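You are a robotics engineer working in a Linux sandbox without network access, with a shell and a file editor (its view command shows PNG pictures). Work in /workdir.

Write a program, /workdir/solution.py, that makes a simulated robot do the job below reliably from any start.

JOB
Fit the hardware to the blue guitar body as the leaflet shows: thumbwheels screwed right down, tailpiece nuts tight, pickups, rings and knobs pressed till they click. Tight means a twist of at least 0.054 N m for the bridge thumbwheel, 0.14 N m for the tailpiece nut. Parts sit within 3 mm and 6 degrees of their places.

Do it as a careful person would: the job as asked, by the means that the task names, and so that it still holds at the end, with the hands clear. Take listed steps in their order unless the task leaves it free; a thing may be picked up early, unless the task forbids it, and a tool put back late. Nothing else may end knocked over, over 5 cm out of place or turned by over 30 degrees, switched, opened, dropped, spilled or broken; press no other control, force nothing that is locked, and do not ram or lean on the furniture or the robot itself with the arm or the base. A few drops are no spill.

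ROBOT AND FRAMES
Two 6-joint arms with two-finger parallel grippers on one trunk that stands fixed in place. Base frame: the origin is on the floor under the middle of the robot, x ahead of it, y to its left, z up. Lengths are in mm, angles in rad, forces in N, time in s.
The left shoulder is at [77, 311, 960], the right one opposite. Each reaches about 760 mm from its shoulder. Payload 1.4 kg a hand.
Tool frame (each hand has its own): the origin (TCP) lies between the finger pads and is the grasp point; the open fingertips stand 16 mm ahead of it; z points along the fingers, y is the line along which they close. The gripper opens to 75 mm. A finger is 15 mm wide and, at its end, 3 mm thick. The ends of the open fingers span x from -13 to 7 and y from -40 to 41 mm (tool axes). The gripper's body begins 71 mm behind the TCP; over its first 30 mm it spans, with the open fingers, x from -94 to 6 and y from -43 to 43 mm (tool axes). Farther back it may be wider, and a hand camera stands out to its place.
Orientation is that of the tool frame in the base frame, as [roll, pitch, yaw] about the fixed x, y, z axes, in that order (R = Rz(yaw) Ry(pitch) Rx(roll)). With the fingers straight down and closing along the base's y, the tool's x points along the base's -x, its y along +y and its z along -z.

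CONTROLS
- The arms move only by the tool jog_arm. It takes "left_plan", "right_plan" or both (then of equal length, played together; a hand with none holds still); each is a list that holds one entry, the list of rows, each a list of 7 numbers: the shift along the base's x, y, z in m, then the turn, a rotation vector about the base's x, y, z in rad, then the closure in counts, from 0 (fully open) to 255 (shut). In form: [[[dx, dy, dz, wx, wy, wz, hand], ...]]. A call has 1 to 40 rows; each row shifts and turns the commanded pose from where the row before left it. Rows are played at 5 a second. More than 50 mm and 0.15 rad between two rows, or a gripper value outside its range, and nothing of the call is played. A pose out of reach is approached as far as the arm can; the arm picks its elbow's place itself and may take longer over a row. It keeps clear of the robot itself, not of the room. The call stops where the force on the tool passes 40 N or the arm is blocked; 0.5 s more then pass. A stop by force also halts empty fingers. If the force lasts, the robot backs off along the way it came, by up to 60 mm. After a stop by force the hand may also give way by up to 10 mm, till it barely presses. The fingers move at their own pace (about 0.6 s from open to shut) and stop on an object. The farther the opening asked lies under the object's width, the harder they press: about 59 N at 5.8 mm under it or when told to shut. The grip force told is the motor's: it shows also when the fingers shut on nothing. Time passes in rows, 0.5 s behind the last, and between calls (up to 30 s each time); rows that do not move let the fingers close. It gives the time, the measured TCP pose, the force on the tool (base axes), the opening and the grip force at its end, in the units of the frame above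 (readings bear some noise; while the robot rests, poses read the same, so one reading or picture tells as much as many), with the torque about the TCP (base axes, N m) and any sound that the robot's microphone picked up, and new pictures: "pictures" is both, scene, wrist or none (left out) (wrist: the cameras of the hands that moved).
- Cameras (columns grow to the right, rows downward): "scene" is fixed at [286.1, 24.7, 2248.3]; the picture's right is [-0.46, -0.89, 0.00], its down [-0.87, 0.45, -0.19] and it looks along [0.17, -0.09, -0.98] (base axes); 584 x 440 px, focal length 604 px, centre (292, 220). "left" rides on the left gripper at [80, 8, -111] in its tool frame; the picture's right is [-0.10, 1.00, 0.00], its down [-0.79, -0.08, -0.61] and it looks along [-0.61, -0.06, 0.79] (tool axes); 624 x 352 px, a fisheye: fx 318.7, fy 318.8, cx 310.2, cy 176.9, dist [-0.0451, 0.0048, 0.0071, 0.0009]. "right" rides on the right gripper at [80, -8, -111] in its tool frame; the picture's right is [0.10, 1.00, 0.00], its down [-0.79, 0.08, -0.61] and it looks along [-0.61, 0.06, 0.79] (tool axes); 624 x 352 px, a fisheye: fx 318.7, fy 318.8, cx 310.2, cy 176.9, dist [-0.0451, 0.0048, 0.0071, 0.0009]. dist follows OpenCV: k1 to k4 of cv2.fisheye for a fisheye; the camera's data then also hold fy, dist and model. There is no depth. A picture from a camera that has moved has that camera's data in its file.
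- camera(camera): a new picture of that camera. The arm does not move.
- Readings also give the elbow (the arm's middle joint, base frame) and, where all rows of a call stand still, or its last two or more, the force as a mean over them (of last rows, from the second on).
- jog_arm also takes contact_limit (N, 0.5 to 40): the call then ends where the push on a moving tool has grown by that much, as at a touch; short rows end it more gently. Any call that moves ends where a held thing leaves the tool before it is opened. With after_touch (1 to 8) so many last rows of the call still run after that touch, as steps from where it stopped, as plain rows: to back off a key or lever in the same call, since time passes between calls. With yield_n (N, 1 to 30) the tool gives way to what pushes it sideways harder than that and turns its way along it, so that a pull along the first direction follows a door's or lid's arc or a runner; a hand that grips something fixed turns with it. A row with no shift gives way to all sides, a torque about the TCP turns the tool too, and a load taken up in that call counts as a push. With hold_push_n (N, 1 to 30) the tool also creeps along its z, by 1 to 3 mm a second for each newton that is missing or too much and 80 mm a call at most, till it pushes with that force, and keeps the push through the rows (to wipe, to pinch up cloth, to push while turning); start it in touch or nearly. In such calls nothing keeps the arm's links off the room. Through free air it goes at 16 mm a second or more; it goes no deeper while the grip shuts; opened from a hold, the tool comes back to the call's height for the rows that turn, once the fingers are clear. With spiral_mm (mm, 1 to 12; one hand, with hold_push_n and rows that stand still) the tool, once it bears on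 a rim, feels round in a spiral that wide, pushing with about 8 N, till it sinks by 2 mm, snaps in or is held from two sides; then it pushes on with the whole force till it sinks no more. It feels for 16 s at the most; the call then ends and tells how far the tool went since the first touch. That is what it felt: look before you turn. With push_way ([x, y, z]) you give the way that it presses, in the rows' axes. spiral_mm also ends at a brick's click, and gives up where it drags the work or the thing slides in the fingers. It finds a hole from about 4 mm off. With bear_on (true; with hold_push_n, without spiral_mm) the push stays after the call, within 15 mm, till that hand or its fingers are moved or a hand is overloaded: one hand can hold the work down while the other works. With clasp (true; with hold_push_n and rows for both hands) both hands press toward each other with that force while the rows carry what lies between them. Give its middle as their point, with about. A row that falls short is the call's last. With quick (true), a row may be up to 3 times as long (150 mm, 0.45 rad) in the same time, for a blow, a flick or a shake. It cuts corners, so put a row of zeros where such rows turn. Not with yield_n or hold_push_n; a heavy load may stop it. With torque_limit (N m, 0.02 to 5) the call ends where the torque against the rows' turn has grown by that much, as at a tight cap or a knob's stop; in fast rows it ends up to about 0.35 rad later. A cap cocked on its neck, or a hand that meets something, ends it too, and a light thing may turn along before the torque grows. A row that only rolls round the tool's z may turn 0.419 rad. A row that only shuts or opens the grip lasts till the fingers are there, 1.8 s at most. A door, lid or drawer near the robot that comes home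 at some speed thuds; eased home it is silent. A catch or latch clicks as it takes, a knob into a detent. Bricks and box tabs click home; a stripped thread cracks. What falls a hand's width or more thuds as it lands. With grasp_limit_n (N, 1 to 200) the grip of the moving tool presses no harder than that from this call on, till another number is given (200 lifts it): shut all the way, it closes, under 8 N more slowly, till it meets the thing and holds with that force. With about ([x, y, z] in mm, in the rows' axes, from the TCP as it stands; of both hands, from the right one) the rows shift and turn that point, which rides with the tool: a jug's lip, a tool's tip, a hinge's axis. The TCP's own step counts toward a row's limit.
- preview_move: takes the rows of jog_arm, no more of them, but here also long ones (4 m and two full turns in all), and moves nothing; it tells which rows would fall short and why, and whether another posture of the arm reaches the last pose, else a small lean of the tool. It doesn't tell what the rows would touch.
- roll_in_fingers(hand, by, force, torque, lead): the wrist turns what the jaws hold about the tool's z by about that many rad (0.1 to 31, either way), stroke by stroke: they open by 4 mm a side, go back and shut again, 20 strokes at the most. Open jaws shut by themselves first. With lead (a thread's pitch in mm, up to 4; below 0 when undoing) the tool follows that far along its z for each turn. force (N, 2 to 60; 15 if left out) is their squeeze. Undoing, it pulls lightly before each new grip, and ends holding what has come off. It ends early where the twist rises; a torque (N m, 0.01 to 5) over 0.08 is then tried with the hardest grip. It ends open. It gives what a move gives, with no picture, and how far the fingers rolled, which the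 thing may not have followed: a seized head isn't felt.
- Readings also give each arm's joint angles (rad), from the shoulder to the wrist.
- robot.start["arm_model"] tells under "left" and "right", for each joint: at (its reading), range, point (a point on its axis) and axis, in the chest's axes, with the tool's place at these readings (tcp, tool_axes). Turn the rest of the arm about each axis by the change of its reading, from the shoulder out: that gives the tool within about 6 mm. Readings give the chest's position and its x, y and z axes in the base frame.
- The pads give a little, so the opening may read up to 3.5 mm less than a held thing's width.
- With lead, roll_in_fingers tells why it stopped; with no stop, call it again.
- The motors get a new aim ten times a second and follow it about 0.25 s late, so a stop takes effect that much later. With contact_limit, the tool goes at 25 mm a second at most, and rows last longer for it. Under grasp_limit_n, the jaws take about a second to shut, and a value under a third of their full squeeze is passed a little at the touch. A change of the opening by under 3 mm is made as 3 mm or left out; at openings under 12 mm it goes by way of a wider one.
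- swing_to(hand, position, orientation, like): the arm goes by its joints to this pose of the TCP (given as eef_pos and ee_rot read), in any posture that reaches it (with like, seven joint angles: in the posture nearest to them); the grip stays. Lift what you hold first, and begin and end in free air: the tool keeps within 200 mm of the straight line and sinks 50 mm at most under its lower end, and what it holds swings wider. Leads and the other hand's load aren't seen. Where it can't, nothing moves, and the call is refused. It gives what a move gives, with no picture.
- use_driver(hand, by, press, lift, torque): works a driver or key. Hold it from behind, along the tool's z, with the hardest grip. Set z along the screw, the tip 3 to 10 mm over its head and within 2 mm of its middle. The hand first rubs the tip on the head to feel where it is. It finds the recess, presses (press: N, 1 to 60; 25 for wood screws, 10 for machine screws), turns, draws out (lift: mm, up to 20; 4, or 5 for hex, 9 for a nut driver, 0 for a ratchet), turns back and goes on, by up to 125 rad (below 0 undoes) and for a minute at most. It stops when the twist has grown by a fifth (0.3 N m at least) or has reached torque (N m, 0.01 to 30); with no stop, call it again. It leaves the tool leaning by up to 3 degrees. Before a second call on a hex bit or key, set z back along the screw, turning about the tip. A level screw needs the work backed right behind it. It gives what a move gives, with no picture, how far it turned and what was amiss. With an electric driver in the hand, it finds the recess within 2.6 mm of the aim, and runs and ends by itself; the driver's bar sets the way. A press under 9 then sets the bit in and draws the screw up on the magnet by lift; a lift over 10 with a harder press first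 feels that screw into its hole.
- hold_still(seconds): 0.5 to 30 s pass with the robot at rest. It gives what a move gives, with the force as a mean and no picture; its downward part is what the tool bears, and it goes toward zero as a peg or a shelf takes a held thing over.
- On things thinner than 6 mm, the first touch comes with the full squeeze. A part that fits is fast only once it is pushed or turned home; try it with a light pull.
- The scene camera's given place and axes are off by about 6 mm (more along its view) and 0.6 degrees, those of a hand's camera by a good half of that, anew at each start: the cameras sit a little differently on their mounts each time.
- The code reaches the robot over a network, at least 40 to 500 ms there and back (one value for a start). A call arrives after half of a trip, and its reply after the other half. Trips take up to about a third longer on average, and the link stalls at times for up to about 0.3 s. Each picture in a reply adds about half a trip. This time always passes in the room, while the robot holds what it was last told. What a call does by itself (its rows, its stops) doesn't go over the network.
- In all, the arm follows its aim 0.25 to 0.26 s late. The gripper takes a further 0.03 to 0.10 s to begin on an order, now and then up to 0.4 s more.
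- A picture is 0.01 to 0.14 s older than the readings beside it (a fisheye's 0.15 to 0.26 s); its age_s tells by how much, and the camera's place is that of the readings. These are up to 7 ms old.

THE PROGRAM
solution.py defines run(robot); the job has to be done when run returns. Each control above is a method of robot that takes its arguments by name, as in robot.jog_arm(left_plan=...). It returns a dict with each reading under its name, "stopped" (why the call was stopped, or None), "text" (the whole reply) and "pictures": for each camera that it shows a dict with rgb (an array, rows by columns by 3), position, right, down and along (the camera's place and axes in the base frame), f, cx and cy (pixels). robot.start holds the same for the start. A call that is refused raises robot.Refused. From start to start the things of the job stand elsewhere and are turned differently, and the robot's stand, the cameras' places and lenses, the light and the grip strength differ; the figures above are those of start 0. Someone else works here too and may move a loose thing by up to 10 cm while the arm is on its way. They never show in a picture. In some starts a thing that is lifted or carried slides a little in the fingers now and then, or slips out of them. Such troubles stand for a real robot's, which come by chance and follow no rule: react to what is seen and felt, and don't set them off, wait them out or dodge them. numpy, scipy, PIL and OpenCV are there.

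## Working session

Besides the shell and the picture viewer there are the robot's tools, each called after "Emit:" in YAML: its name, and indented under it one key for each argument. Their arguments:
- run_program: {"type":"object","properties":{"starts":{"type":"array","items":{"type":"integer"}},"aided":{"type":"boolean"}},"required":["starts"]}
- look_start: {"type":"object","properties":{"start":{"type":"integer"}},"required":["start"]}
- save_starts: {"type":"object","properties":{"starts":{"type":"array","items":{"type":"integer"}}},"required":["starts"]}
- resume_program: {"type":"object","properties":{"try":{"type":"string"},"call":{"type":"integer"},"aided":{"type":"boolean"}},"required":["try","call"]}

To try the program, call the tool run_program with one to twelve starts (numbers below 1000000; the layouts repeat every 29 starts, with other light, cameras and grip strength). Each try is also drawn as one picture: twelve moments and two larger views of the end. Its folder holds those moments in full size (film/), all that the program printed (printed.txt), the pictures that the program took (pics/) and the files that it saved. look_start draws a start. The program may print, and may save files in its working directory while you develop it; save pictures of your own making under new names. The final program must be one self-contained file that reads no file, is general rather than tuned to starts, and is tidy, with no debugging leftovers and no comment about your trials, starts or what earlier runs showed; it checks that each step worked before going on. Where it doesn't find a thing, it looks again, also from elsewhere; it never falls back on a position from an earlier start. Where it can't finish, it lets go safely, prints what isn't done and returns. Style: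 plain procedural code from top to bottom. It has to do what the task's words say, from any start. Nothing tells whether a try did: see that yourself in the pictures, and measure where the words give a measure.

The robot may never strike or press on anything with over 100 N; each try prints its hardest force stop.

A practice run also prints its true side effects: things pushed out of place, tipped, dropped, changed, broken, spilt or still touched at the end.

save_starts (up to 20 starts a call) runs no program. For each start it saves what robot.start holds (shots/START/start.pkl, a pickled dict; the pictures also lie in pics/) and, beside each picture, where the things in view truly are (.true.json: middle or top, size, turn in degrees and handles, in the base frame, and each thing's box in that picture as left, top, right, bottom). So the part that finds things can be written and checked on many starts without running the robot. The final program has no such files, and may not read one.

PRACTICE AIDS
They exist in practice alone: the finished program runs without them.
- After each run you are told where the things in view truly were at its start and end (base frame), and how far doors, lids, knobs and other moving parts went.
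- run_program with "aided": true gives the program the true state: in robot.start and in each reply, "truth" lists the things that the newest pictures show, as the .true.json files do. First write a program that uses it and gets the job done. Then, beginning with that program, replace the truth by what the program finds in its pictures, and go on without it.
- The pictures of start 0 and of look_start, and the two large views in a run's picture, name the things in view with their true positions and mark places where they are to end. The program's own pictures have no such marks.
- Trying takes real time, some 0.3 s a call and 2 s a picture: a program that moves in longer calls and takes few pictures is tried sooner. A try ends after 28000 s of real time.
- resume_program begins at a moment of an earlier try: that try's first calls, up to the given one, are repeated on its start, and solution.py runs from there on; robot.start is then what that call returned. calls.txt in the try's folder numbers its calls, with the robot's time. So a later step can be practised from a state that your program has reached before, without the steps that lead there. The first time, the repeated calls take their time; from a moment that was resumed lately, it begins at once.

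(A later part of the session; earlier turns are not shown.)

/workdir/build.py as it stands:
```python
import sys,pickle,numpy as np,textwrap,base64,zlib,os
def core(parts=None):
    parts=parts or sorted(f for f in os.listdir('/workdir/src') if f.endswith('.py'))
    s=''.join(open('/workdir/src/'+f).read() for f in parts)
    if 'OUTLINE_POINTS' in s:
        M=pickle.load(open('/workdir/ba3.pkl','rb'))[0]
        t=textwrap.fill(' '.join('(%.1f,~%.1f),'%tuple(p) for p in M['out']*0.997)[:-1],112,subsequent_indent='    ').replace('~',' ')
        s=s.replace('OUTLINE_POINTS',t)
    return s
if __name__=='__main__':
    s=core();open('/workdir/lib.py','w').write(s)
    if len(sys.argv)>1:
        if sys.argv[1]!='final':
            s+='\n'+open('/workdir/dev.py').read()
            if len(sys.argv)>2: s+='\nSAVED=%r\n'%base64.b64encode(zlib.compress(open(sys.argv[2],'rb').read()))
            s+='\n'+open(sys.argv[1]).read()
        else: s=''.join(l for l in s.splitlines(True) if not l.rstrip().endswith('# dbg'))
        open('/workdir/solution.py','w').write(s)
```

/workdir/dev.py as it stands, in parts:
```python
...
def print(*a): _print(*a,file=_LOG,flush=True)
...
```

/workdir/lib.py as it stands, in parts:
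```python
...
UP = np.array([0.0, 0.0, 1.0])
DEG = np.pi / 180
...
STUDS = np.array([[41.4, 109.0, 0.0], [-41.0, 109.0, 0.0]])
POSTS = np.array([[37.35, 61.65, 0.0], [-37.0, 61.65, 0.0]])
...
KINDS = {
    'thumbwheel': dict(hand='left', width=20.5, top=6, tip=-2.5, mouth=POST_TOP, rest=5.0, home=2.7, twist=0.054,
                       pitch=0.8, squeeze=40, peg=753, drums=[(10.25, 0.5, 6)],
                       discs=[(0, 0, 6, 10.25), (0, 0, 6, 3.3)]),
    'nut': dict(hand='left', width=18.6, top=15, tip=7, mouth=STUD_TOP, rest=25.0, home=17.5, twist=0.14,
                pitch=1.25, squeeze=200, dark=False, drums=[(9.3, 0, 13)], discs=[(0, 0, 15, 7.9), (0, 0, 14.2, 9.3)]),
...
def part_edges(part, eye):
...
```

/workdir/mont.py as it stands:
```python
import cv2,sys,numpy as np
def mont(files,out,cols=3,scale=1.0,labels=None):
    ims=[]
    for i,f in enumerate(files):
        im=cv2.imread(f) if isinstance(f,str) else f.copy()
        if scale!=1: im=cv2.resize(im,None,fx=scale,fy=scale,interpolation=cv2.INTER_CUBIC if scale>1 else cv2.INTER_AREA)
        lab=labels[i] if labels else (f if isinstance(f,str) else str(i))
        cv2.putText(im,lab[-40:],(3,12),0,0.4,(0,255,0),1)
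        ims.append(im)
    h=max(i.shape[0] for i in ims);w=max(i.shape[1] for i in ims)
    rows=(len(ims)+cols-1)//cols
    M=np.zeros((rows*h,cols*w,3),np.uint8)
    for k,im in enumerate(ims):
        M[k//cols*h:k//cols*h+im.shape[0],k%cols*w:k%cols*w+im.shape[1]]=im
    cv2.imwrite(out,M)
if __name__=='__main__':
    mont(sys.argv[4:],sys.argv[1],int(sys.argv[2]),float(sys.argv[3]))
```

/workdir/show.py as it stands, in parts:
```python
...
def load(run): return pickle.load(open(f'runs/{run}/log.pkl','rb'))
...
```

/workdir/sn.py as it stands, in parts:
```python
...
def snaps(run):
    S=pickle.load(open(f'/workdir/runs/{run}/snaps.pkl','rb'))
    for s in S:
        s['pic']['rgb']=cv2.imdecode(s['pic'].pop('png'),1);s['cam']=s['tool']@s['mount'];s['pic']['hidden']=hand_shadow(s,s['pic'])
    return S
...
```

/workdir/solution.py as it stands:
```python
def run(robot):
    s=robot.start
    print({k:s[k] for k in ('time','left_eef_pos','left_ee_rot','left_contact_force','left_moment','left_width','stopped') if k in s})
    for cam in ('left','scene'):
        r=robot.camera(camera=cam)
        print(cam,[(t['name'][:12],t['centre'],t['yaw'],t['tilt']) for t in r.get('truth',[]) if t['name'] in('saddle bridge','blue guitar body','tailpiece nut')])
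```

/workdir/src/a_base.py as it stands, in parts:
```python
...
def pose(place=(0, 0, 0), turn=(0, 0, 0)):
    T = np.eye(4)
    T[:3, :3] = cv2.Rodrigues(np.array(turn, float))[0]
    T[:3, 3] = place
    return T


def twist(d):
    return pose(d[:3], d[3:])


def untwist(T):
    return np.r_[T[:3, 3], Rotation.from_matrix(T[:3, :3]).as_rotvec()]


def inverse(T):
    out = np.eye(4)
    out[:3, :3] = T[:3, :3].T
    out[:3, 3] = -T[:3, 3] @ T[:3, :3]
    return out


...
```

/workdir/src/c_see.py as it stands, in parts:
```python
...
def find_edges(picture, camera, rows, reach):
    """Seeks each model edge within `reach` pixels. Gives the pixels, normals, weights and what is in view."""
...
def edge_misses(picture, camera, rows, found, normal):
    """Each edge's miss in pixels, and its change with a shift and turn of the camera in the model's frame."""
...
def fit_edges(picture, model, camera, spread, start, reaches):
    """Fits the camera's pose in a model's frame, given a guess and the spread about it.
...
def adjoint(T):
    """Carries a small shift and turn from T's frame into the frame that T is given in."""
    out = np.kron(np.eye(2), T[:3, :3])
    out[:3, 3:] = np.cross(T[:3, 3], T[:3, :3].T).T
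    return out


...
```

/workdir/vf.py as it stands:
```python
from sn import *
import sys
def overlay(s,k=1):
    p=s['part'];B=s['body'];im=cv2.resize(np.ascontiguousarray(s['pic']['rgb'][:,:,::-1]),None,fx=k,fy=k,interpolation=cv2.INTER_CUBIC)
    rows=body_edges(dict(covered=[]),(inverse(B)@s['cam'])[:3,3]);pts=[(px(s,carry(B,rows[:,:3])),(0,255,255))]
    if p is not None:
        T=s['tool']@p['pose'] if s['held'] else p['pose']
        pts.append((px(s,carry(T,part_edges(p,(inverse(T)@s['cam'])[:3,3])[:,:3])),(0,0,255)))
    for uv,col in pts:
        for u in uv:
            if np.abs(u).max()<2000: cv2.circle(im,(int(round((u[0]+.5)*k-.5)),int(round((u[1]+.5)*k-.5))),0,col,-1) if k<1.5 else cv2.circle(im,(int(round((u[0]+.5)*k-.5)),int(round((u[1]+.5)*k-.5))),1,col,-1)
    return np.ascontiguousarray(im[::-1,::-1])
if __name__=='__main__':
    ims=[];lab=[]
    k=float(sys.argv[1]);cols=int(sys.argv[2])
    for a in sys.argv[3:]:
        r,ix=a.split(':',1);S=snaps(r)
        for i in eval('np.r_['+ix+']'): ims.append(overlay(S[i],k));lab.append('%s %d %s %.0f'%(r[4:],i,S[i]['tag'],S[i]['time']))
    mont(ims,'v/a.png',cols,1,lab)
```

View /workdir/v/a.png

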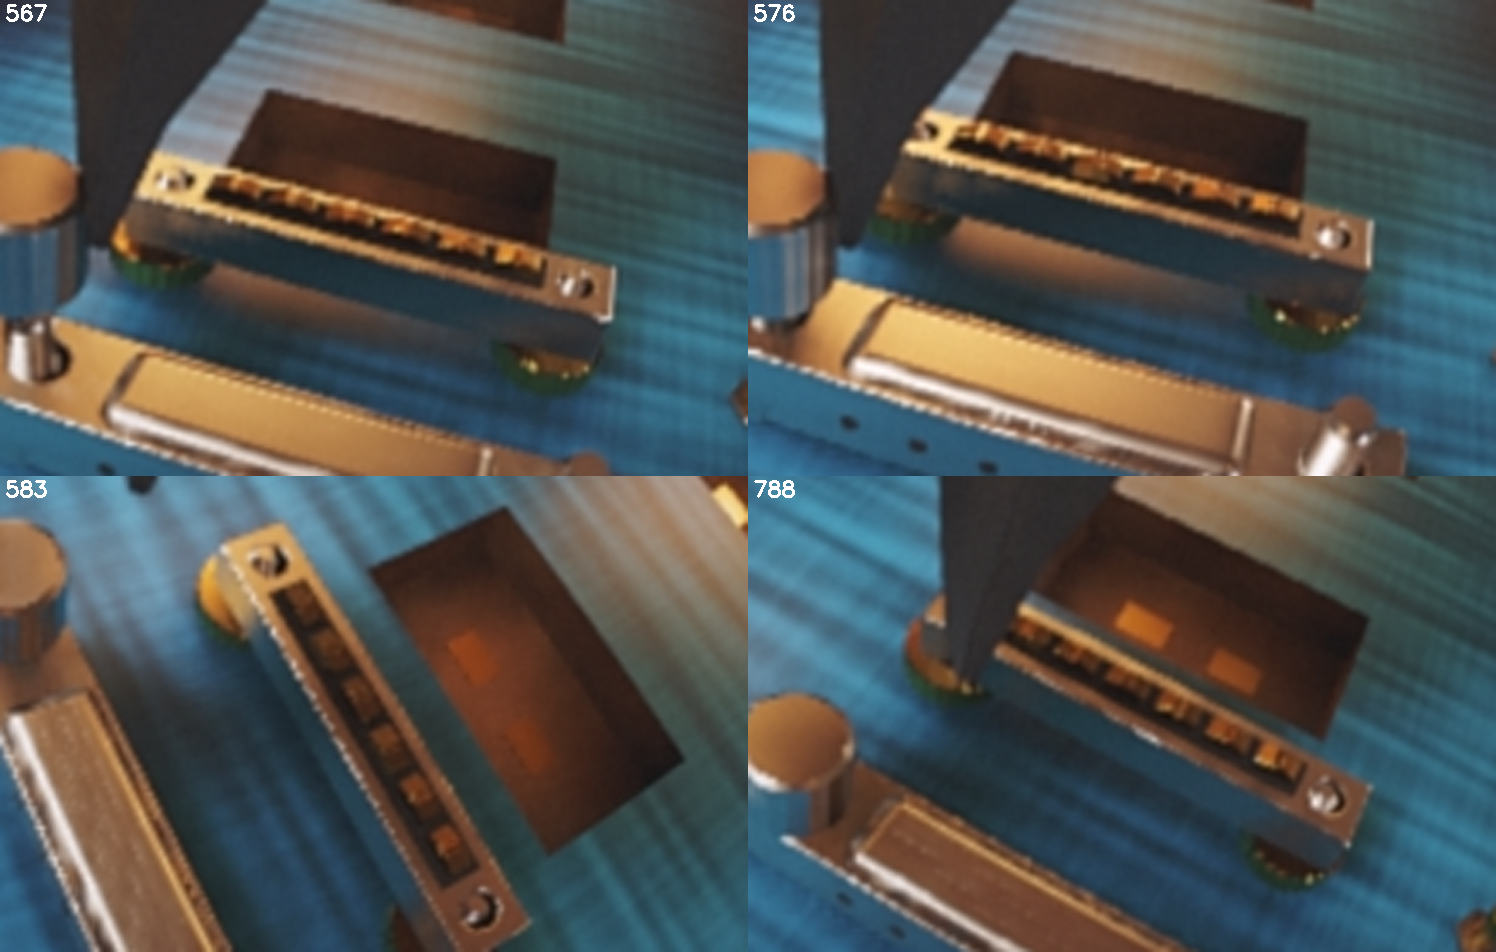

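```bash
cd /workdir && python3 - <<'EOF'
import cv2,numpy as np,glob
def g2(n,cx,cy):
    im=np.ascontiguousarray(cv2.imread(glob.glob(f'runs/033_start58/pics/{n}_*.png')[0])[::-1,::-1])
    y0=min(cy-45,352-90)
    c=im[y0:y0+90,cx-80:cx+80];c=cv2.resize(c,None,fx=4.6,fy=4.6,interpolation=cv2.INTER_CUBIC);cv2.putText(c,str(n),(5,20),0,.7,(255,255,255),2);return c
b=np.vstack([np.hstack([g2(819,290,205),g2(822,280,190)]),np.hstack([g2(827,280,185),cv2.resize(np.ascontiguousarray(cv2.imread('runs/033_start58/pics/793_left.png')[::-1,::-1]),(736,414))])])
cv2.imwrite('v/a.png',b)
EOF
```

```text
(no output)
```

View /workdir/v/a.png

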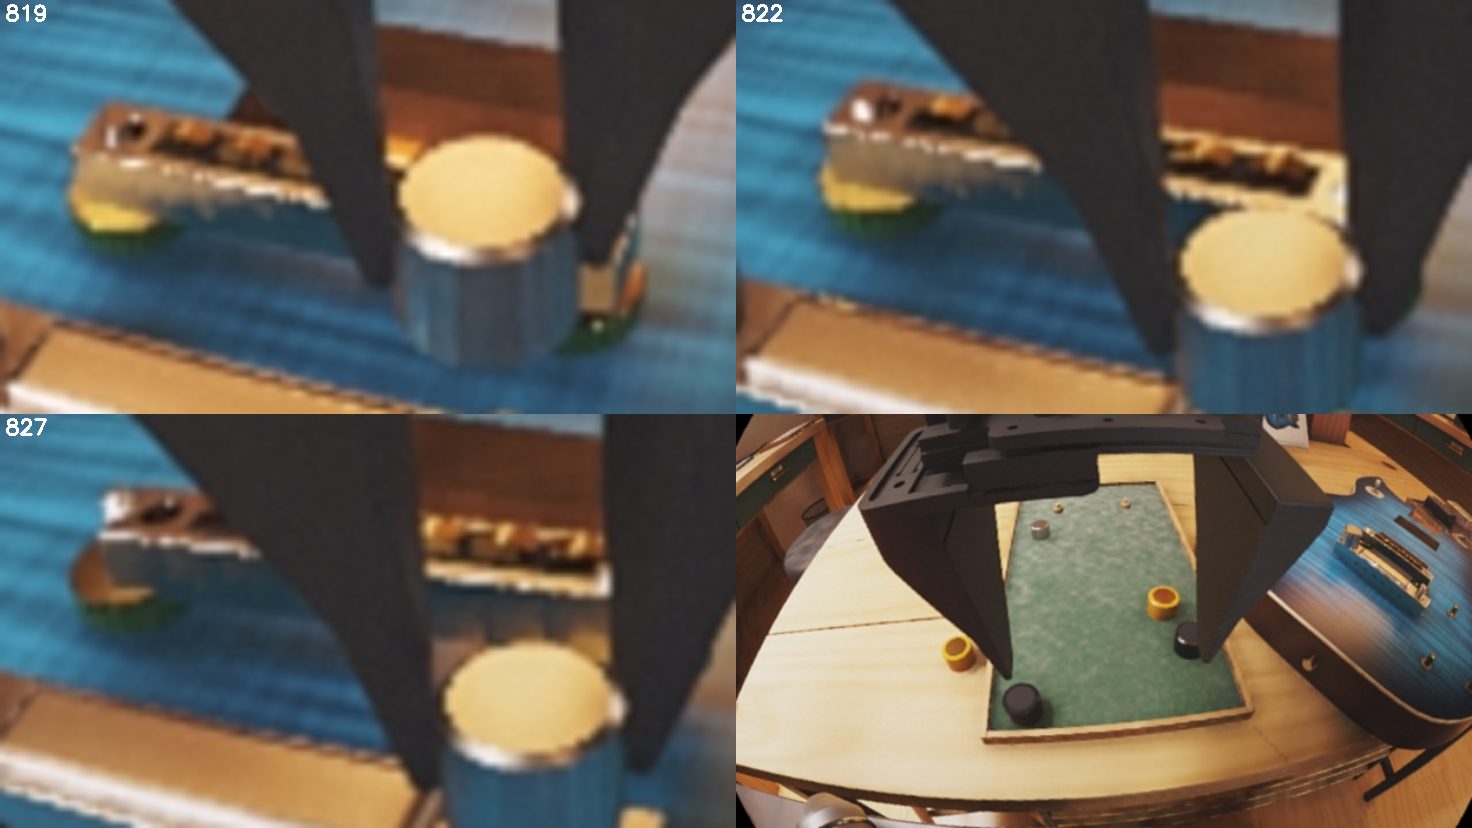

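```bash
cd /workdir && cp final_v1.py solution.py && cat sn.py && grep -h "^SEATED \(bridge\|tailpiece\)" runs/028_*/log.txt | cut -c1-170; ls t_*.py ex2*.py; cat ex20.py; sed -n 150,182p src/h_fit.py
```

```text
from lib import *
import pickle
from mont import mont
np.set_printoptions(precision=2,suppress=True,linewidth=200)
def snaps(run):
    S=pickle.load(open(f'/workdir/runs/{run}/snaps.pkl','rb'))
    for s in S:
        s['pic']['rgb']=cv2.imdecode(s['pic'].pop('png'),1);s['cam']=s['tool']@s['mount'];s['pic']['hidden']=hand_shadow(s,s['pic'])
    return S
def crop(p,c,half,k,pts=(),gain=1):
    x0,y0=int(c[0])-half,int(c[1])-half
    im=cv2.warpAffine(p['rgb'][:,:,::-1].copy(),np.array([[k,0,-k*x0],[0,k,-k*y0]],float),(int(2*half*k),int(2*half*k)),flags=cv2.INTER_CUBIC)
    if gain!=1: im=np.uint8(255*(im/255.)**(1/gain))
    for uv,col in pts:
        for u in np.reshape(uv,(-1,2)): cv2.circle(im,(int(round((u[0]-x0)*k)),int(round((u[1]-y0)*k))),1,col,-1)
    return np.ascontiguousarray(im[::-1,::-1])
def px(s,P): return pixels(s['pic'],carry(inverse(s['cam']),P))
def full(s): return np.ascontiguousarray(s['pic']['rgb'][::-1,::-1,::-1])
SEATED tailpiece None 0.71 [-0.97 -0.76  2.2   0.02 -0.06 -0.32] [([378.0, 143.0, 796.0], -60.0, 0, [789.0, 803.0])]
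SEATED bridge None 0.76 [-0.24 -0.62  1.37  0.03 -0.07 -0.3 ] [([402.0, 102.0, 801.0], -60.0, 0, [794.0, 808.0])]
SEATED tailpiece None 0.76 [-0.27 -0.64  1.78  0.05 -0.1  -0.2 ] [([438.0, 150.0, 796.0], -60.0, 0, [789.0, 803.0])]
SEATED bridge None 0.78 [-0.75 -0.42  1.33  0.01 -0.51 -0.23] [([461.0, 110.0, 801.0], -60.0, 0, [794.0, 808.0])]
SEATED tailpiece None 0.81 [-1.31 -0.88  3.07  0.01  0.34 -0.03] [([385.0, 49.0, 796.0], -60.0, 0, [789.0, 803.0])]
SEATED tailpiece 0 0.7 [-0.6  -0.96  2.01  0.04 -0.15  0.22] [([385.0, 49.0, 796.0], -60.0, 0, [789.0, 803.0])]
SEATED bridge None 0.81 [-0.52 -0.76  2.3   0.04 -0.01 -0.04] [([409.0, 8.0, 801.0], -60.0, 0, [794.0, 808.0])]
SEATED tailpiece None 0.85 [-1.11 -0.66  2.6   0.    0.24 -0.21] [([387.0, 47.0, 796.0], -61.0, 0, [789.0, 803.0])]
SEATED tailpiece 0 0.75 [-0.94 -0.78  2.16  0.02 -0.11 -0.13] [([387.0, 47.0, 796.0], -61.0, 0, [789.0, 803.0])]
SEATED bridge None 0.84 [-0.74 -0.68  1.5   0.02 -0.39 -0.08] [([410.0, 6.0, 801.0], -61.0, 0, [794.0, 808.0])]
SEATED tailpiece None 0.78 [-0.41 -1.03  0.76  0.   -0.26  0.03] [([390.0, 47.0, 796.0], -61.0, 0, [789.0, 803.0])]
SEATED bridge None 0.79 [-0.33 -0.76  0.1   0.02 -0.9   0.11] [([412.0, 6.0, 801.0], -61.0, 0, [794.0, 808.0])]
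SEATED tailpiece None 0.81 [-0.77 -0.96  1.65  0.    0.01  0.01] [([387.0, 45.0, 796.0], -60.0, 0, [789.0, 803.0])]
SEATED bridge None 0.85 [-0.73 -0.4   1.25  0.02 -0.19  0.14] [([411.0, 5.0, 801.0], -60.0, 0, [794.0, 808.0])]
SEATED tailpiece None 0.8 [-0.27 -1.08  1.32  0.03 -0.32  0.01] [([385.0, 100.0, 796.0], -62.0, 0, [789.0, 803.0])]
SEATED bridge None 0.76 [ 0.   -0.63  0.77  0.01 -0.17 -0.2 ] [([406.0, 59.0, 801.0], -63.0, 0, [794.0, 808.0])]
SEATED tailpiece None 0.81 [-0.67 -0.86  1.96  0.03  0.27 -0.14] [([443.0, 47.0, 796.0], -61.0, 0, [789.0, 803.0])]
SEATED bridge None 0.8 [-0.94 -0.7   1.56  0.03 -0.13 -0.14] [([466.0, 6.0, 801.0], -61.0, 0, [794.0, 808.0])]
SEATED tailpiece None 0.68 [ 0.05 -1.04  1.02 -0.01 -0.62 -0.13] [([382.0, 144.0, 796.0], -59.0, 0, [789.0, 803.0])]
SEATED bridge None 0.68 [ 0.56 -0.74  0.4   0.01 -0.02 -0.19] [([406.0, 105.0, 801.0], -59.0, 0, [794.0, 808.0])]
SEATED tailpiece None 0.78 [-1.22 -1.    2.23  0.01  0.03  0.04] [([385.0, 49.0, 796.0], -62.0, 0, [789.0, 803.0])]
SEATED bridge None 0.81 [-0.68  0.77  1.23 -0.01 -0.48 -0.09] [([407.0, 9.0, 801.0], -62.0, 0, [794.0, 808.0])]
SEATED tailpiece None 0.79 [-0.88 -0.31  1.76  0.01 -0.06  0.06] [([385.0, -3.0, 796.0], -59.0, 0, [789.0, 803.0])]
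SEATED bridge None 0.82 [-0.66 -0.67  1.37  0.02 -0.12 -0.06] [([409.0, -44.0, 801.0], -59.0, 0, [794.0, 808.0])]
SEATED tailpiece None 0.74 [-0.69 -0.78  2.08  0.04  0.05 -0.06] [([435.0, 149.0, 796.0], -60.0, 0, [789.0, 803.0])]
SEATED bridge None 0.73 [-0.86 -0.55  1.57  0.04 -0.25 -0.35] [([459.0, 108.0, 801.0], -60.0, 0, [794.0, 808.0])]
ex2.py
ex20.py
t_edit.py
def steps(world,which):
    arm=world['left']
    for n in which:
        kind,place,hides=STEPS[n]
        if arm is not world[KINDS[kind]['hand']]: park(arm);arm=world[KINDS[kind]['hand']]
        r=fit(arm,kind,place,hides)
        print('DONE',n,kind,PICS[0],r,arm['reply']['time'])
    clear_away(arm)
def run(robot):
    try:
        for t in robot.start.get('truth',[]): TRUTH.setdefault(t['name'],[]).append(t)
        world=new_world(Proxy(robot))
        park(world['right']);park(world['left'])
        for h,side in SIDE.items():
            arm=world[h]
            for across,yaw in ((330,0),(200,0.4)):
                move(arm, hand_pose((400, side * across, 900), side * yaw, 0));views=[]
                for opening in (50, 25, 0, 75):
                    set_jaws(arm, opening);views.append((dict(picture_of(arm), hidden=None), arm['width']))
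                print('CAL2',h, calibrate_mount(arm, views), u6(step_between(arm['stated mount'], arm['mount'])))
            park(arm)
        print('READY',get_ready(world));set_gauge(world)
        steps(world,(6,7))
    except Exception: _tb.print_exc();print(_tb.format_exc())
    finally: finish()
        if off_seat(arm, seat)[2] < deep and np.hypot(*off_seat(arm, seat)[:2]) < 4 and holds(arm):
            print('ON', attempt)  # dbg
            for _ in range(2):
                if off_seat(arm, seat)[2] > kind['rest'] + 2:
                    play(arm, line(arm['command'], command_for(arm, aim(arm, seat, kind['rest'] * UP), -4 * UP), 4))
            print('down', u6(off_seat(arm, seat)))  # dbg
            return True
        play(arm, line(arm['command'], command_for(arm, tool(arm)), 8))
    return False


def sits_at(arm, kind, place, height):
    """Whether the part is seen level at this place and height. None if no view, from any side, shows it."""
    world, yaw, verdict = arm['world'], placing_yaw(arm, kind, place), None
    foot = place + height * UP
    seat = pose(foot)
    for turn in (None, 0, 0.5, -0.5):
        if turn is not None:
            tip = KINDS[kind]['top'] + 25
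            lean = least_lean(arm, on_body(world, foot), [tip], yaw + turn)
            arm['grip'] = closure(75)
            if lean is None or not go_and_look(arm, lambda: pinch_pose(on_body(world, foot), tip, yaw + turn, lean)):
                continue
        look(arm)
        part = new_part(world, kind, world['body']['pose'] @ seat)
        reset_spread(world, part, (0.6, 0.6, 1.5, 0.005, 0.02, 0.01))
        share = track(arm, part, 8, 0.55)
        off = untwist(inverse(world['body']['pose'] @ seat) @ part['pose'])
        print('SEATED', kind, turn, round(share, 2), u6(off), tr(arm, kind))  # dbg
        snap(arm, 'seated %.2f' % share)  # dbg
        world['part'] = None
        if share and np.hypot(*off[:2]) < 2.5 and -2 < off[2] < 3.5 and np.hypot(*off[3:5]) < 3 * DEG:
            return True
```

```bash
cd /workdir && python3 build.py && cat > t_stray.py <<'EOF'
from sn import *
import glob,sys
def trial(s,kind,seat,spread,tries,stop=0.8):
    part=dict(kind=kind);cam=inverse(seat)@s['cam'];pic=dict(s['pic'],rgb=s['pic']['rgb'].astype(np.float32))
    model=lambda e:part_edges(part,e)
    noise = adjoint(cam) @ np.diag([0.08 ** 2] * 3 + [0.0004 ** 2] * 3) @ adjoint(cam).T
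    S=np.diag(np.square(spread))+noise+np.diag([0.3 ** 2] * 3 + [0.001 ** 2] * 3)
    rows=model(cam[:3,3]);found,normal,_,vis=find_edges(pic,cam,rows,1)
    J=edge_misses(pic,cam,rows,found,normal)[1][vis];doubt=np.sqrt(np.percentile(np.sum(J@S*J,1),80))
    reaches=[r for r in (20,14,9,6,4) if r<min(2.5*doubt+4,15)]+[3,2.5,2.5]
    draws=np.random.default_rng(0).multivariate_normal(np.zeros(6),S,tries,method='eigh');draws[0]=0;best=None
    for st in draws:
        d,told,m,seen=fit_edges(pic,model,cam,S,st,reaches);sc=m-.5*d@np.linalg.solve(S,d)
        if best is None or sc>best[0]: best=sc,d,m/max(seen,16)
        if best[2]>stop: break
    off=untwist(inverse(twist(best[1])))
    return best[2],off
def ok(sh,off): return sh>=.55 and np.hypot(*off[:2])<2.5 and -2<off[2]<3.5 and np.hypot(*off[3:5])<3*DEG and abs(off[5])<4*DEG
cases=[(0,0,0),(4,0,0),(-6,0,0),(8,0,0),(-8,0,0),(11,0,0),(-15,0,0),(0,4,0),(0,-6,0),(0,0,7),(8,3,2),(-6,5,12)]
res={}
for r in sorted(glob.glob('runs/028_*')):
    S=snaps(r[5:])
    for s in S:
        if s['tag'].startswith('seated') and s['part'] and s['part']['kind'] in('bridge','tailpiece'):
            k=s['part']['kind'];place=(POSTS if k=='bridge' else STUDS).mean(0)+KINDS[k]['home']*UP
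            for name,spread,tries in(('old',(0.6,0.6,1.5,.005,.02,.01),8),('wide',(5,1.5,1.5,.005,.02,.03),24)):
                for c in cases:
                    sh,off=trial(s,k,s['body']@pose(place)@pose((c[0],c[1],0),c[2]*DEG*UP),spread,tries)
                    res.setdefault((k,name,c),[]).append((ok(sh,off),sh))
for k in('bridge','tailpiece'):
    for name in('old','wide'):
        print(k,name,' '.join('%s:%d/%d(%.2f)'%(c,sum(a for a,b in res[k,name,c]),len(res[k,name,c]),max(b for a,b in res[k,name,c])) for c in cases))
EOF
time python3 t_stray.py
```

```text
bridge old (0, 0, 0):12/12(0.85) (4, 0, 0):12/12(0.74) (-6, 0, 0):11/12(0.71) (8, 0, 0):11/12(0.67) (-8, 0, 0):12/12(0.70) (11, 0, 0):11/12(0.65) (-15, 0, 0):10/12(0.72) (0, 4, 0):2/12(0.80) (0, -6, 0):4/12(0.61) (0, 0, 7):0/12(0.52) (8, 3, 2):3/12(0.61) (-6, 5, 12):0/12(0.46)
bridge wide (0, 0, 0):10/12(0.86) (4, 0, 0):2/12(0.86) (-6, 0, 0):0/12(0.86) (8, 0, 0):0/12(0.86) (-8, 0, 0):0/12(0.86) (11, 0, 0):0/12(0.86) (-15, 0, 0):3/12(0.69) (0, 4, 0):2/12(0.86) (0, -6, 0):3/12(0.86) (0, 0, 7):1/12(0.86) (8, 3, 2):0/12(0.86) (-6, 5, 12):0/12(0.53)
tailpiece old (0, 0, 0):14/14(0.83) (4, 0, 0):14/14(0.72) (-6, 0, 0):14/14(0.67) (8, 0, 0):13/14(0.70) (-8, 0, 0):14/14(0.68) (11, 0, 0):14/14(0.69) (-15, 0, 0):12/14(0.67) (0, 4, 0):0/14(0.76) (0, -6, 0):0/14(0.53) (0, 0, 7):0/14(0.45) (8, 3, 2):0/14(0.71) (-6, 5, 12):0/14(0.34)
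tailpiece wide (0, 0, 0):14/14(0.85) (4, 0, 0):0/14(0.84) (-6, 0, 0):0/14(0.85) (8, 0, 0):0/14(0.85) (-8, 0, 0):2/14(0.85) (11, 0, 0):0/14(0.84) (-15, 0, 0):0/14(0.68) (0, 4, 0):0/14(0.85) (0, -6, 0):0/14(0.81) (0, 0, 7):0/14(0.85) (8, 3, 2):0/14(0.84) (-6, 5, 12):0/14(0.56)
real	1m53.550s
user	1m52.936s
sys	0m0.613s
```

```bash
cd /workdir && cat > t_stray2.py <<'EOF'
exec(open('t_stray.py').read().split("cases=")[0])
L=[]
for r in sorted(glob.glob('runs/028_*')):
    S=snaps(r[5:])
    for s in S:
        if s['tag'].startswith('seated') and s['part'] and s['part']['kind'] in('bridge','tailpiece'): L.append(s)
pickle.dump(L,open('stray_snaps.pkl','wb'))
for s in L:
    k=s['part']['kind']
    if k!='bridge': continue
    place=POSTS.mean(0)+KINDS[k]['home']*UP
    out=[]
    for c in ((0,0,0),(4,0,0),(-15,0,0),(0,-6,0)):
        sh,off=trial(s,k,s['body']@pose(place)@pose((c[0],c[1],0),c[2]*DEG*UP),(6,1.5,1.0,.005,.02,.03),24)
        out.append('%.2f %s'%(sh,(off*[1,1,1,57,57,57])[[0,1,2,4,5]].round(1)))
    print(' | '.join(out))
EOF
python3 t_stray2.py
```

```text
0.76 [-0.1 -0.6  1.2 -0.1 -0.3] | 0.76 [-4.  -0.6  1.1 -0.2 -0.3] | 0.64 [ 5.1 -0.6  1.2 -0.3 -0.3] | 0.54 [ 0.5  2.5  0.7 -0.5  0.3]
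0.79 [-1.1 -0.5  1.6 -0.4 -0.2] | 0.79 [-5.  -0.5  1.5 -0.4 -0.2] | 0.77 [13.2 -0.4  0.6  1.9 -0.2] | 0.70 [ 6.1  5.6 -0.3  3.3  0. ]
0.80 [-0.3 -0.8  1.9 -0.3 -0.1] | 0.80 [-4.3 -0.8  1.8 -0.3 -0.1] | 0.71 [14.2 -0.6  0.   2.2  0.2] | 0.63 [ 2.9  2.3 -0.2  1.9  0.1]
0.85 [-0.9 -0.7  1.6 -0.3 -0.1] | 0.84 [-4.9 -0.7  1.6 -0.3 -0.1] | 0.80 [13.9 -0.7  1.5  0.2 -0.1] | 0.57 [ 3.3  2.4 -1.2  1.7  0.1]
0.79 [-0.5 -0.8  0.3 -0.8  0.1] | 0.79 [-4.4 -0.8  0.2 -0.8  0.1] | 0.79 [14.4 -0.8  0.5 -0.6  0.1] | 0.59 [-0.6  3.4  0.6 -0.7 -2.7]
0.85 [-0.8 -0.4  1.3 -0.2  0.2] | 0.85 [-4.8 -0.4  1.2 -0.2  0.2] | 0.86 [14.2 -0.4  1.4 -0.1  0.2] | 0.62 [-0.3  2.5  0.7 -0.3  0.7]
0.76 [ 0.2 -0.6  0.6 -0.3 -0.2] | 0.76 [-3.7 -0.6  0.5 -0.3 -0.2] | 0.70 [12.7 -0.7  1.6 -1.6 -0.4] | 0.53 [ 0.3  2.3  0.6 -0.3  0.9]
0.81 [-1.2 -0.7  1.8  0.  -0.1] | 0.80 [-5.1 -0.7  1.7 -0.  -0.1] | 0.81 [13.7 -0.8  1.9  0.1 -0.1] | 0.56 [ 3.6  2.6 -1.1  1.8  0.9]
0.73 [ 4.1 -0.6 -1.1  1.9 -0.3] | 0.72 [ 0.1 -0.6 -1.1  1.9 -0.3] | 0.66 [14.4 -0.7 -0.1  0.  -0.1] | 0.58 [ 0.1  2.5  0.7 -0.3  0.1]
0.81 [-0.7  0.8  1.2 -0.5 -0.1] | 0.81 [-4.7  0.8  1.2 -0.5 -0.1] | 0.80 [14.1  0.8  1.5 -0.4 -0.1] | 0.52 [-0.3  3.7  0.7 -0.7 -0.7]
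0.82 [-0.7 -0.7  1.3 -0.1 -0.1] | 0.82 [-4.7 -0.7  1.3 -0.2 -0.1] | 0.82 [14.2 -0.7  1.4  0.  -0.1] | 0.58 [ 2.2  2.4 -0.7  2.1 -0.1]
0.76 [-2.  -0.7  2.3  0.1 -0.3] | 0.76 [-5.9 -0.6  2.2  0.1 -0.3] | 0.76 [11.8 -0.6  0.7  3.5 -0.1] | 0.56 [ 8.   5.2 -0.5  2.9  0.1]
```

```bash
cd /workdir && cat > t_stray3.py <<'EOF'
exec(open('t_stray.py').read().split("cases=")[0])
from multiprocessing import Pool
L=pickle.load(open('stray_snaps.pkl','rb'))
cases=[(0,0,0),(6,0,0),(-6,0,0),(8,0,0),(-8,0,0),(11,0,0),(-15,0,0),(0,5,0),(0,-6,0),(0,0,7),(8,3,2),(-6,5,12)]
def job(a):
    spread,tries=a;out=[]
    for k in('bridge','tailpiece'):
        place=(POSTS if k=='bridge' else STUDS).mean(0)+KINDS[k]['home']*UP;row=[]
        for c in cases:
            R=[trial(s,k,s['body']@pose(place)@pose((c[0],c[1],0),c[2]*DEG*UP),spread,tries) for s in L if s['part']['kind']==k]
            n=sum(sh>=.55 and abs(o[0])<4 and abs(o[1])<2.2 and -2<o[2]<3.5 and np.linalg.norm(o[3:])<3*DEG for sh,o in R)
            row.append('%d'%n if any(c) else '%d/%d x %.1f..%.1f z %.1f..%.1f |'%(n,len(R),min(o[0] for _,o in R),max(o[0] for _,o in R),min(o[2] for _,o in R),max(o[2] for _,o in R)))
        out.append('%s %s %s '%(spread,tries,k)+' '.join(row))
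    return '\n'.join(out)
print(cases)
for o in Pool(4).map(job,[((6,.6,1.5,.005,.02,.01),16),((6,.6,1.0,.005,.005,.01),16),((6,2,1.0,.005,.005,.03),24),((6,2,1.5,.005,.02,.03),24)]): print(o)
EOF
time python3 t_stray3.py
```

```text
[(0, 0, 0), (6, 0, 0), (-6, 0, 0), (8, 0, 0), (-8, 0, 0), (11, 0, 0), (-15, 0, 0), (0, 5, 0), (0, -6, 0), (0, 0, 7), (8, 3, 2), (-6, 5, 12)]
(6, 0.6, 1.5, 0.005, 0.02, 0.01) 16 bridge 11/12 x -2.9..4.6 z -1.7..3.0 | 1 1 1 0 0 0 0 3 0 0 0
(6, 0.6, 1.5, 0.005, 0.02, 0.01) 16 tailpiece 14/14 x -1.2..1.5 z 0.6..3.0 | 0 0 1 0 2 0 0 0 0 0 0
(6, 0.6, 1.0, 0.005, 0.005, 0.01) 16 bridge 12/12 x -1.9..-0.0 z -0.2..2.1 | 0 0 1 0 1 0 0 2 0 0 0
(6, 0.6, 1.0, 0.005, 0.005, 0.01) 16 tailpiece 14/14 x -1.0..-0.1 z 0.8..2.4 | 0 0 0 0 4 0 0 0 0 0 0
(6, 2, 1.0, 0.005, 0.005, 0.03) 24 bridge 12/12 x -1.7..0.9 z 0.1..2.1 | 0 0 1 0 1 0 0 1 0 2 0
(6, 2, 1.0, 0.005, 0.005, 0.03) 24 tailpiece 14/14 x -1.1..1.7 z 0.5..2.4 | 0 0 0 0 3 0 0 0 0 0 0
(6, 2, 1.5, 0.005, 0.02, 0.03) 24 bridge 11/12 x -2.9..4.6 z -1.7..3.1 | 4 1 2 1 0 0 0 0 0 1 0
(6, 2, 1.5, 0.005, 0.02, 0.03) 24 tailpiece 14/14 x -1.3..1.6 z 0.6..3.1 | 0 0 0 0 3 0 0 0 0 0 0
real	3m34.609s
user	6m43.584s
sys	0m0.208s
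```

```bash
cd /workdir && grep -n "covered\|fitted" src/*.py dev.py vf.py | cut -c1-190; sed -n 60,110p src/g_find.py; cat src/i_job.py | sed -n 1,125p | grep -n "dbg"
```

```text
src/a_base.py:4:models of the body and of the parts are fitted to the pictures, and a Kalman filter learns the arms' errors
src/c_see.py:70:        return all(np.linalg.norm(place[:2] - covered[:2]) > 1 for covered in body['covered'])
src/c_see.py:284:    body = dict(edges=body_edges, slot=slice(BODY_SLOT, BODY_SLOT + 6), covered=[], fewest=55, farthest=21, pose=None)
src/c_see.py:285:    world = dict(robot=robot, state=np.zeros(STATES), spread=spread, body=body, part=None, clicks=0, fitted=[])
src/g_find.py:78:        fitted = any(np.linalg.norm(on_body(world, place)[:2] - T[:2, 3]) < 12 for place in world['fitted'])
src/g_find.py:79:        if name != kind or score < sure or fitted:
src/i_job.py:57:            body['covered'] += list(hides)
src/i_job.py:77:            world['fitted'].append(place)
src/i_job.py:108:    print('Not done: ' + ', '.join(kind for kind, _, _ in todo) if todo else 'All parts are fitted.')
vf.py:5:    rows=body_edges(dict(covered=[]),(inverse(B)@s['cam'])[:3,3]);pts=[(px(s,carry(B,rows[:,:3])),(0,255,255))]
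def crowding(part, yaw):
    """How much a tray beside the part is in the fingers' way at this yaw of the hand, from 0 to 1."""
    in_way = np.sin(AROUND - yaw) ** 2 + 0.4 * np.maximum(np.cos(AROUND - yaw), 0)
    return part['beside'] @ in_way / (part['beside'].sum() + 1)


def over_body(world, point):
    x, y, _ = carry(inverse(world['body']['pose']), point)
    return cv2.pointPolygonTest(np.float32(OUTLINE), (x, y), False) > 0


def loose_part(arm, kind, floor, sure):
    """A part of this kind that the hand's picture shows loose on the table's level or on the body, or None."""
    world, picture, camera = arm['world'], picture_of(arm), tool(arm) @ arm['mount']
    eye, area = camera[:3, 3], tool(arm)[:2, 3] + np.array([(-120, -200), (220, 200)])
    width, top = KINDS[kind]['width'], KINDS[kind]['top']
    for score, name, T in sight_parts(picture, camera, arm['hand'], area, floor):
        ray = (T[:3, 3] + top * UP - eye) / (T[2, 3] + top - eye[2])
        fitted = any(np.linalg.norm(on_body(world, place)[:2] - T[:2, 3]) < 12 for place in world['fitted'])
        if name != kind or score < sure or fitted:
            continue
        if over_body(world, eye + ray * (BODY_Z + top - eye[2])) != (floor == BODY_Z):
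            continue
        felt, seen = felt_around(picture, camera, np.r_[T[:2, 3], floor], width / 2 + np.arange(4, 23, 3))
        if floor == TRAY_Z and felt[:3].sum() < 0.33 * seen[:3].sum():
            floor = TABLE_Z
        foot = KINDS[kind].get('peg', floor) if floor == TRAY_Z else floor
        part = new_part(world, kind, pose(eye + ray * (foot + top - eye[2]) - top * UP, heading(T) * UP))
        part.update(floor=floor, beside=felt.mean(0) * (floor == TABLE_Z))
        reset_spread(world, part, (4, 4, 3.5 if foot > floor else 1.2, 0.002, 0.002, 1e-4 if is_round(kind) else 0.03))
        print('FOUND', kind, round(score, 2), part['pose'][:3, 3], round(felt[:3].sum() / seen[:3].sum(), 2), arm['reply']['time'])  # dbg
        return part
    return None


def find_part(arm, kind, first, sure):
    """Looks for a loose part over the tray, beginning with one of the views, then around it and on the body."""
    world, first = arm['world'], first % len(TRAY_VIEWS)
    for view in TRAY_VIEWS[first:] + TRAY_VIEWS[:first] + OTHER_VIEWS + BODY_VIEWS:
        place = (view[0], world['middle'] + SIDE[arm['hand']] * view[1], 860)
        poses = [T for T in (hand_pose(place, 0, lean) for lean in np.arange(0.1, 0.7, 0.05)) if within_reach(arm, T)]
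        if not poses:
            continue
        rise(arm)
        arm['grip'] = closure(75)
        move(arm, poses[0])
        look(arm)
        snap(arm, 'over', kind=kind, view=view)  # dbg
        part = loose_part(arm, kind, TRAY_Z, sure) or view in BODY_VIEWS and loose_part(arm, kind, BODY_Z, sure)
        if part:
            return part
27:    print('BODY', u6(untwist(body['pose'])))  # dbg
33:        print('pull', u6(untwist(body['pose'])))  # dbg
45:        print('FETCH', kind, np.array(grasps[:2]).ravel() / DEG)  # dbg
47:            print('TAKE FAILED', arm['width'])  # dbg
52:            print('PUT BACK')  # dbg
59:        print('LOST IT')  # dbg
```

```bash
cd /workdir && cp -r src src_old6 && sed -n 1,8p src/i_job.py && sed -n 36,112p src/i_job.py && grep -n "BODY_VIEWS =\|^# Where a hand" -A0 src/g_find.py && grep -n "def put_back" -A10 src/h_fit.py
```

```text
# ---------------------------------------------------------------- the job

# The leaflet's steps: the part, its place on the body, and the pins or cavity that it hides.
STEPS = [('tailpiece', STUDS.mean(0), STUDS), ('thumbwheel', POSTS[0], []), ('thumbwheel', POSTS[1], []),
         ('bridge', POSTS.mean(0), POSTS), ('nut', STUDS[0], []), ('nut', STUDS[1], []),
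         ('black pickup', BRIDGE_CAVITY, [BRIDGE_CAVITY]), ('silver pickup', NECK_CAVITY, [NECK_CAVITY]),

def set_on(arm, kind, place, hides):
    """Fetches a part and sets it loosely on its seat. One that doesn't go on is put back and taken anew."""
    body, sure = arm['world']['body'], KINDS[kind].get('sure', 0.85)
    for attempt in range(8):
        part = find_part(arm, kind, attempt, sure) or find_part(arm, kind, attempt, sure - 0.12)
        if part is None:
            return False
        grasps = grasps_for(arm, part, place)
        print('FETCH', kind, np.array(grasps[:2]).ravel() / DEG)  # dbg
        if not grasps or not take(arm, part, *grasps[attempt // 2 % len(grasps)]):
            print('TAKE FAILED', arm['width'])  # dbg
            let_go(arm)
            continue
        on = thread_on(arm, place)
        if not on and holds(arm):
            print('PUT BACK')  # dbg
            put_back(arm)
            continue
        let_go(arm)
        if on or sits_at(arm, kind, place, KINDS[kind]['rest']):
            body['covered'] += list(hides)
            return True
        print('LOST IT')  # dbg
    return False


def fit(arm, kind, place, hides):
    """Does one step of the leaflet and tells whether it is seen, felt or heard to be done."""
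    world, clicks = arm['world'], arm['world']['clicks']
    if not set_on(arm, kind, place, hides):
        return False
    for _ in range(3):
        fast = True
        if 'twist' in KINDS[kind]:
            fast = screw_down(arm, kind, place)
            let_go(arm)
        elif 'straddle' in KINDS[kind] and world['clicks'] == clicks:
            press_on(arm, kind, place)
            fast = world['clicks'] > clicks
        if fast and sits_at(arm, kind, place, KINDS[kind]['home']) is not False:
            world['fitted'].append(place)
            return True
        rise(arm)
    return False


def clear_away(arm):
    if holds(arm):
        put_back(arm)
    elif tool(arm)[2, 3] < 855:
        let_go(arm)
    park(arm)


def run(robot):
    world, todo = new_world(robot), list(STEPS)
    arm = world['left']
    try:
        going = get_ready(world)
        while going and todo:
            kind, place, hides = todo[0]
            if arm['hand'] != KINDS[kind]['hand']:
                park(arm)
                arm = world[KINDS[kind]['hand']]
            going = fit(arm, kind, place, hides)
            if going:
                todo.pop(0)
    except robot.Refused as refusal:
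        print('The robot refused a move:', refusal)
        arm.update(command=read_pose(arm['reply'], arm['hand']), synced=False)
    clear_away(arm)
    print('Not done: ' + ', '.join(kind for kind, _, _ in todo) if todo else 'All parts are fitted.')
5:# Where a hand looks from: ahead of the robot, and to its own side of where the body lay.
--
8:BODY_VIEWS = [(400, 120), (260, 100), (400, 0), (260, 0), (400, -100)]
88:def put_back(arm):
89-    """Sets the held part down where it was taken; one from a peg goes on a bare spot of the body instead."""
90-    part, taken = arm['held'], arm['held']['taken']
91-    if 'peg' in KINDS[part['kind']]:
92-        taken = shifted(taken, on_body(arm['world'], BARE_SPOT) - carry(taken, part['pose'][:3, 3]))
93-    rise(arm)
94-    move(arm, shifted(taken, (tool(arm)[2, 3] - taken[2, 3]) * UP), shifted(taken, 12 * UP))
95-    settle(arm, taken, (1.5, 1.5, 1))
96-    let_go(arm)
97-
98-
```

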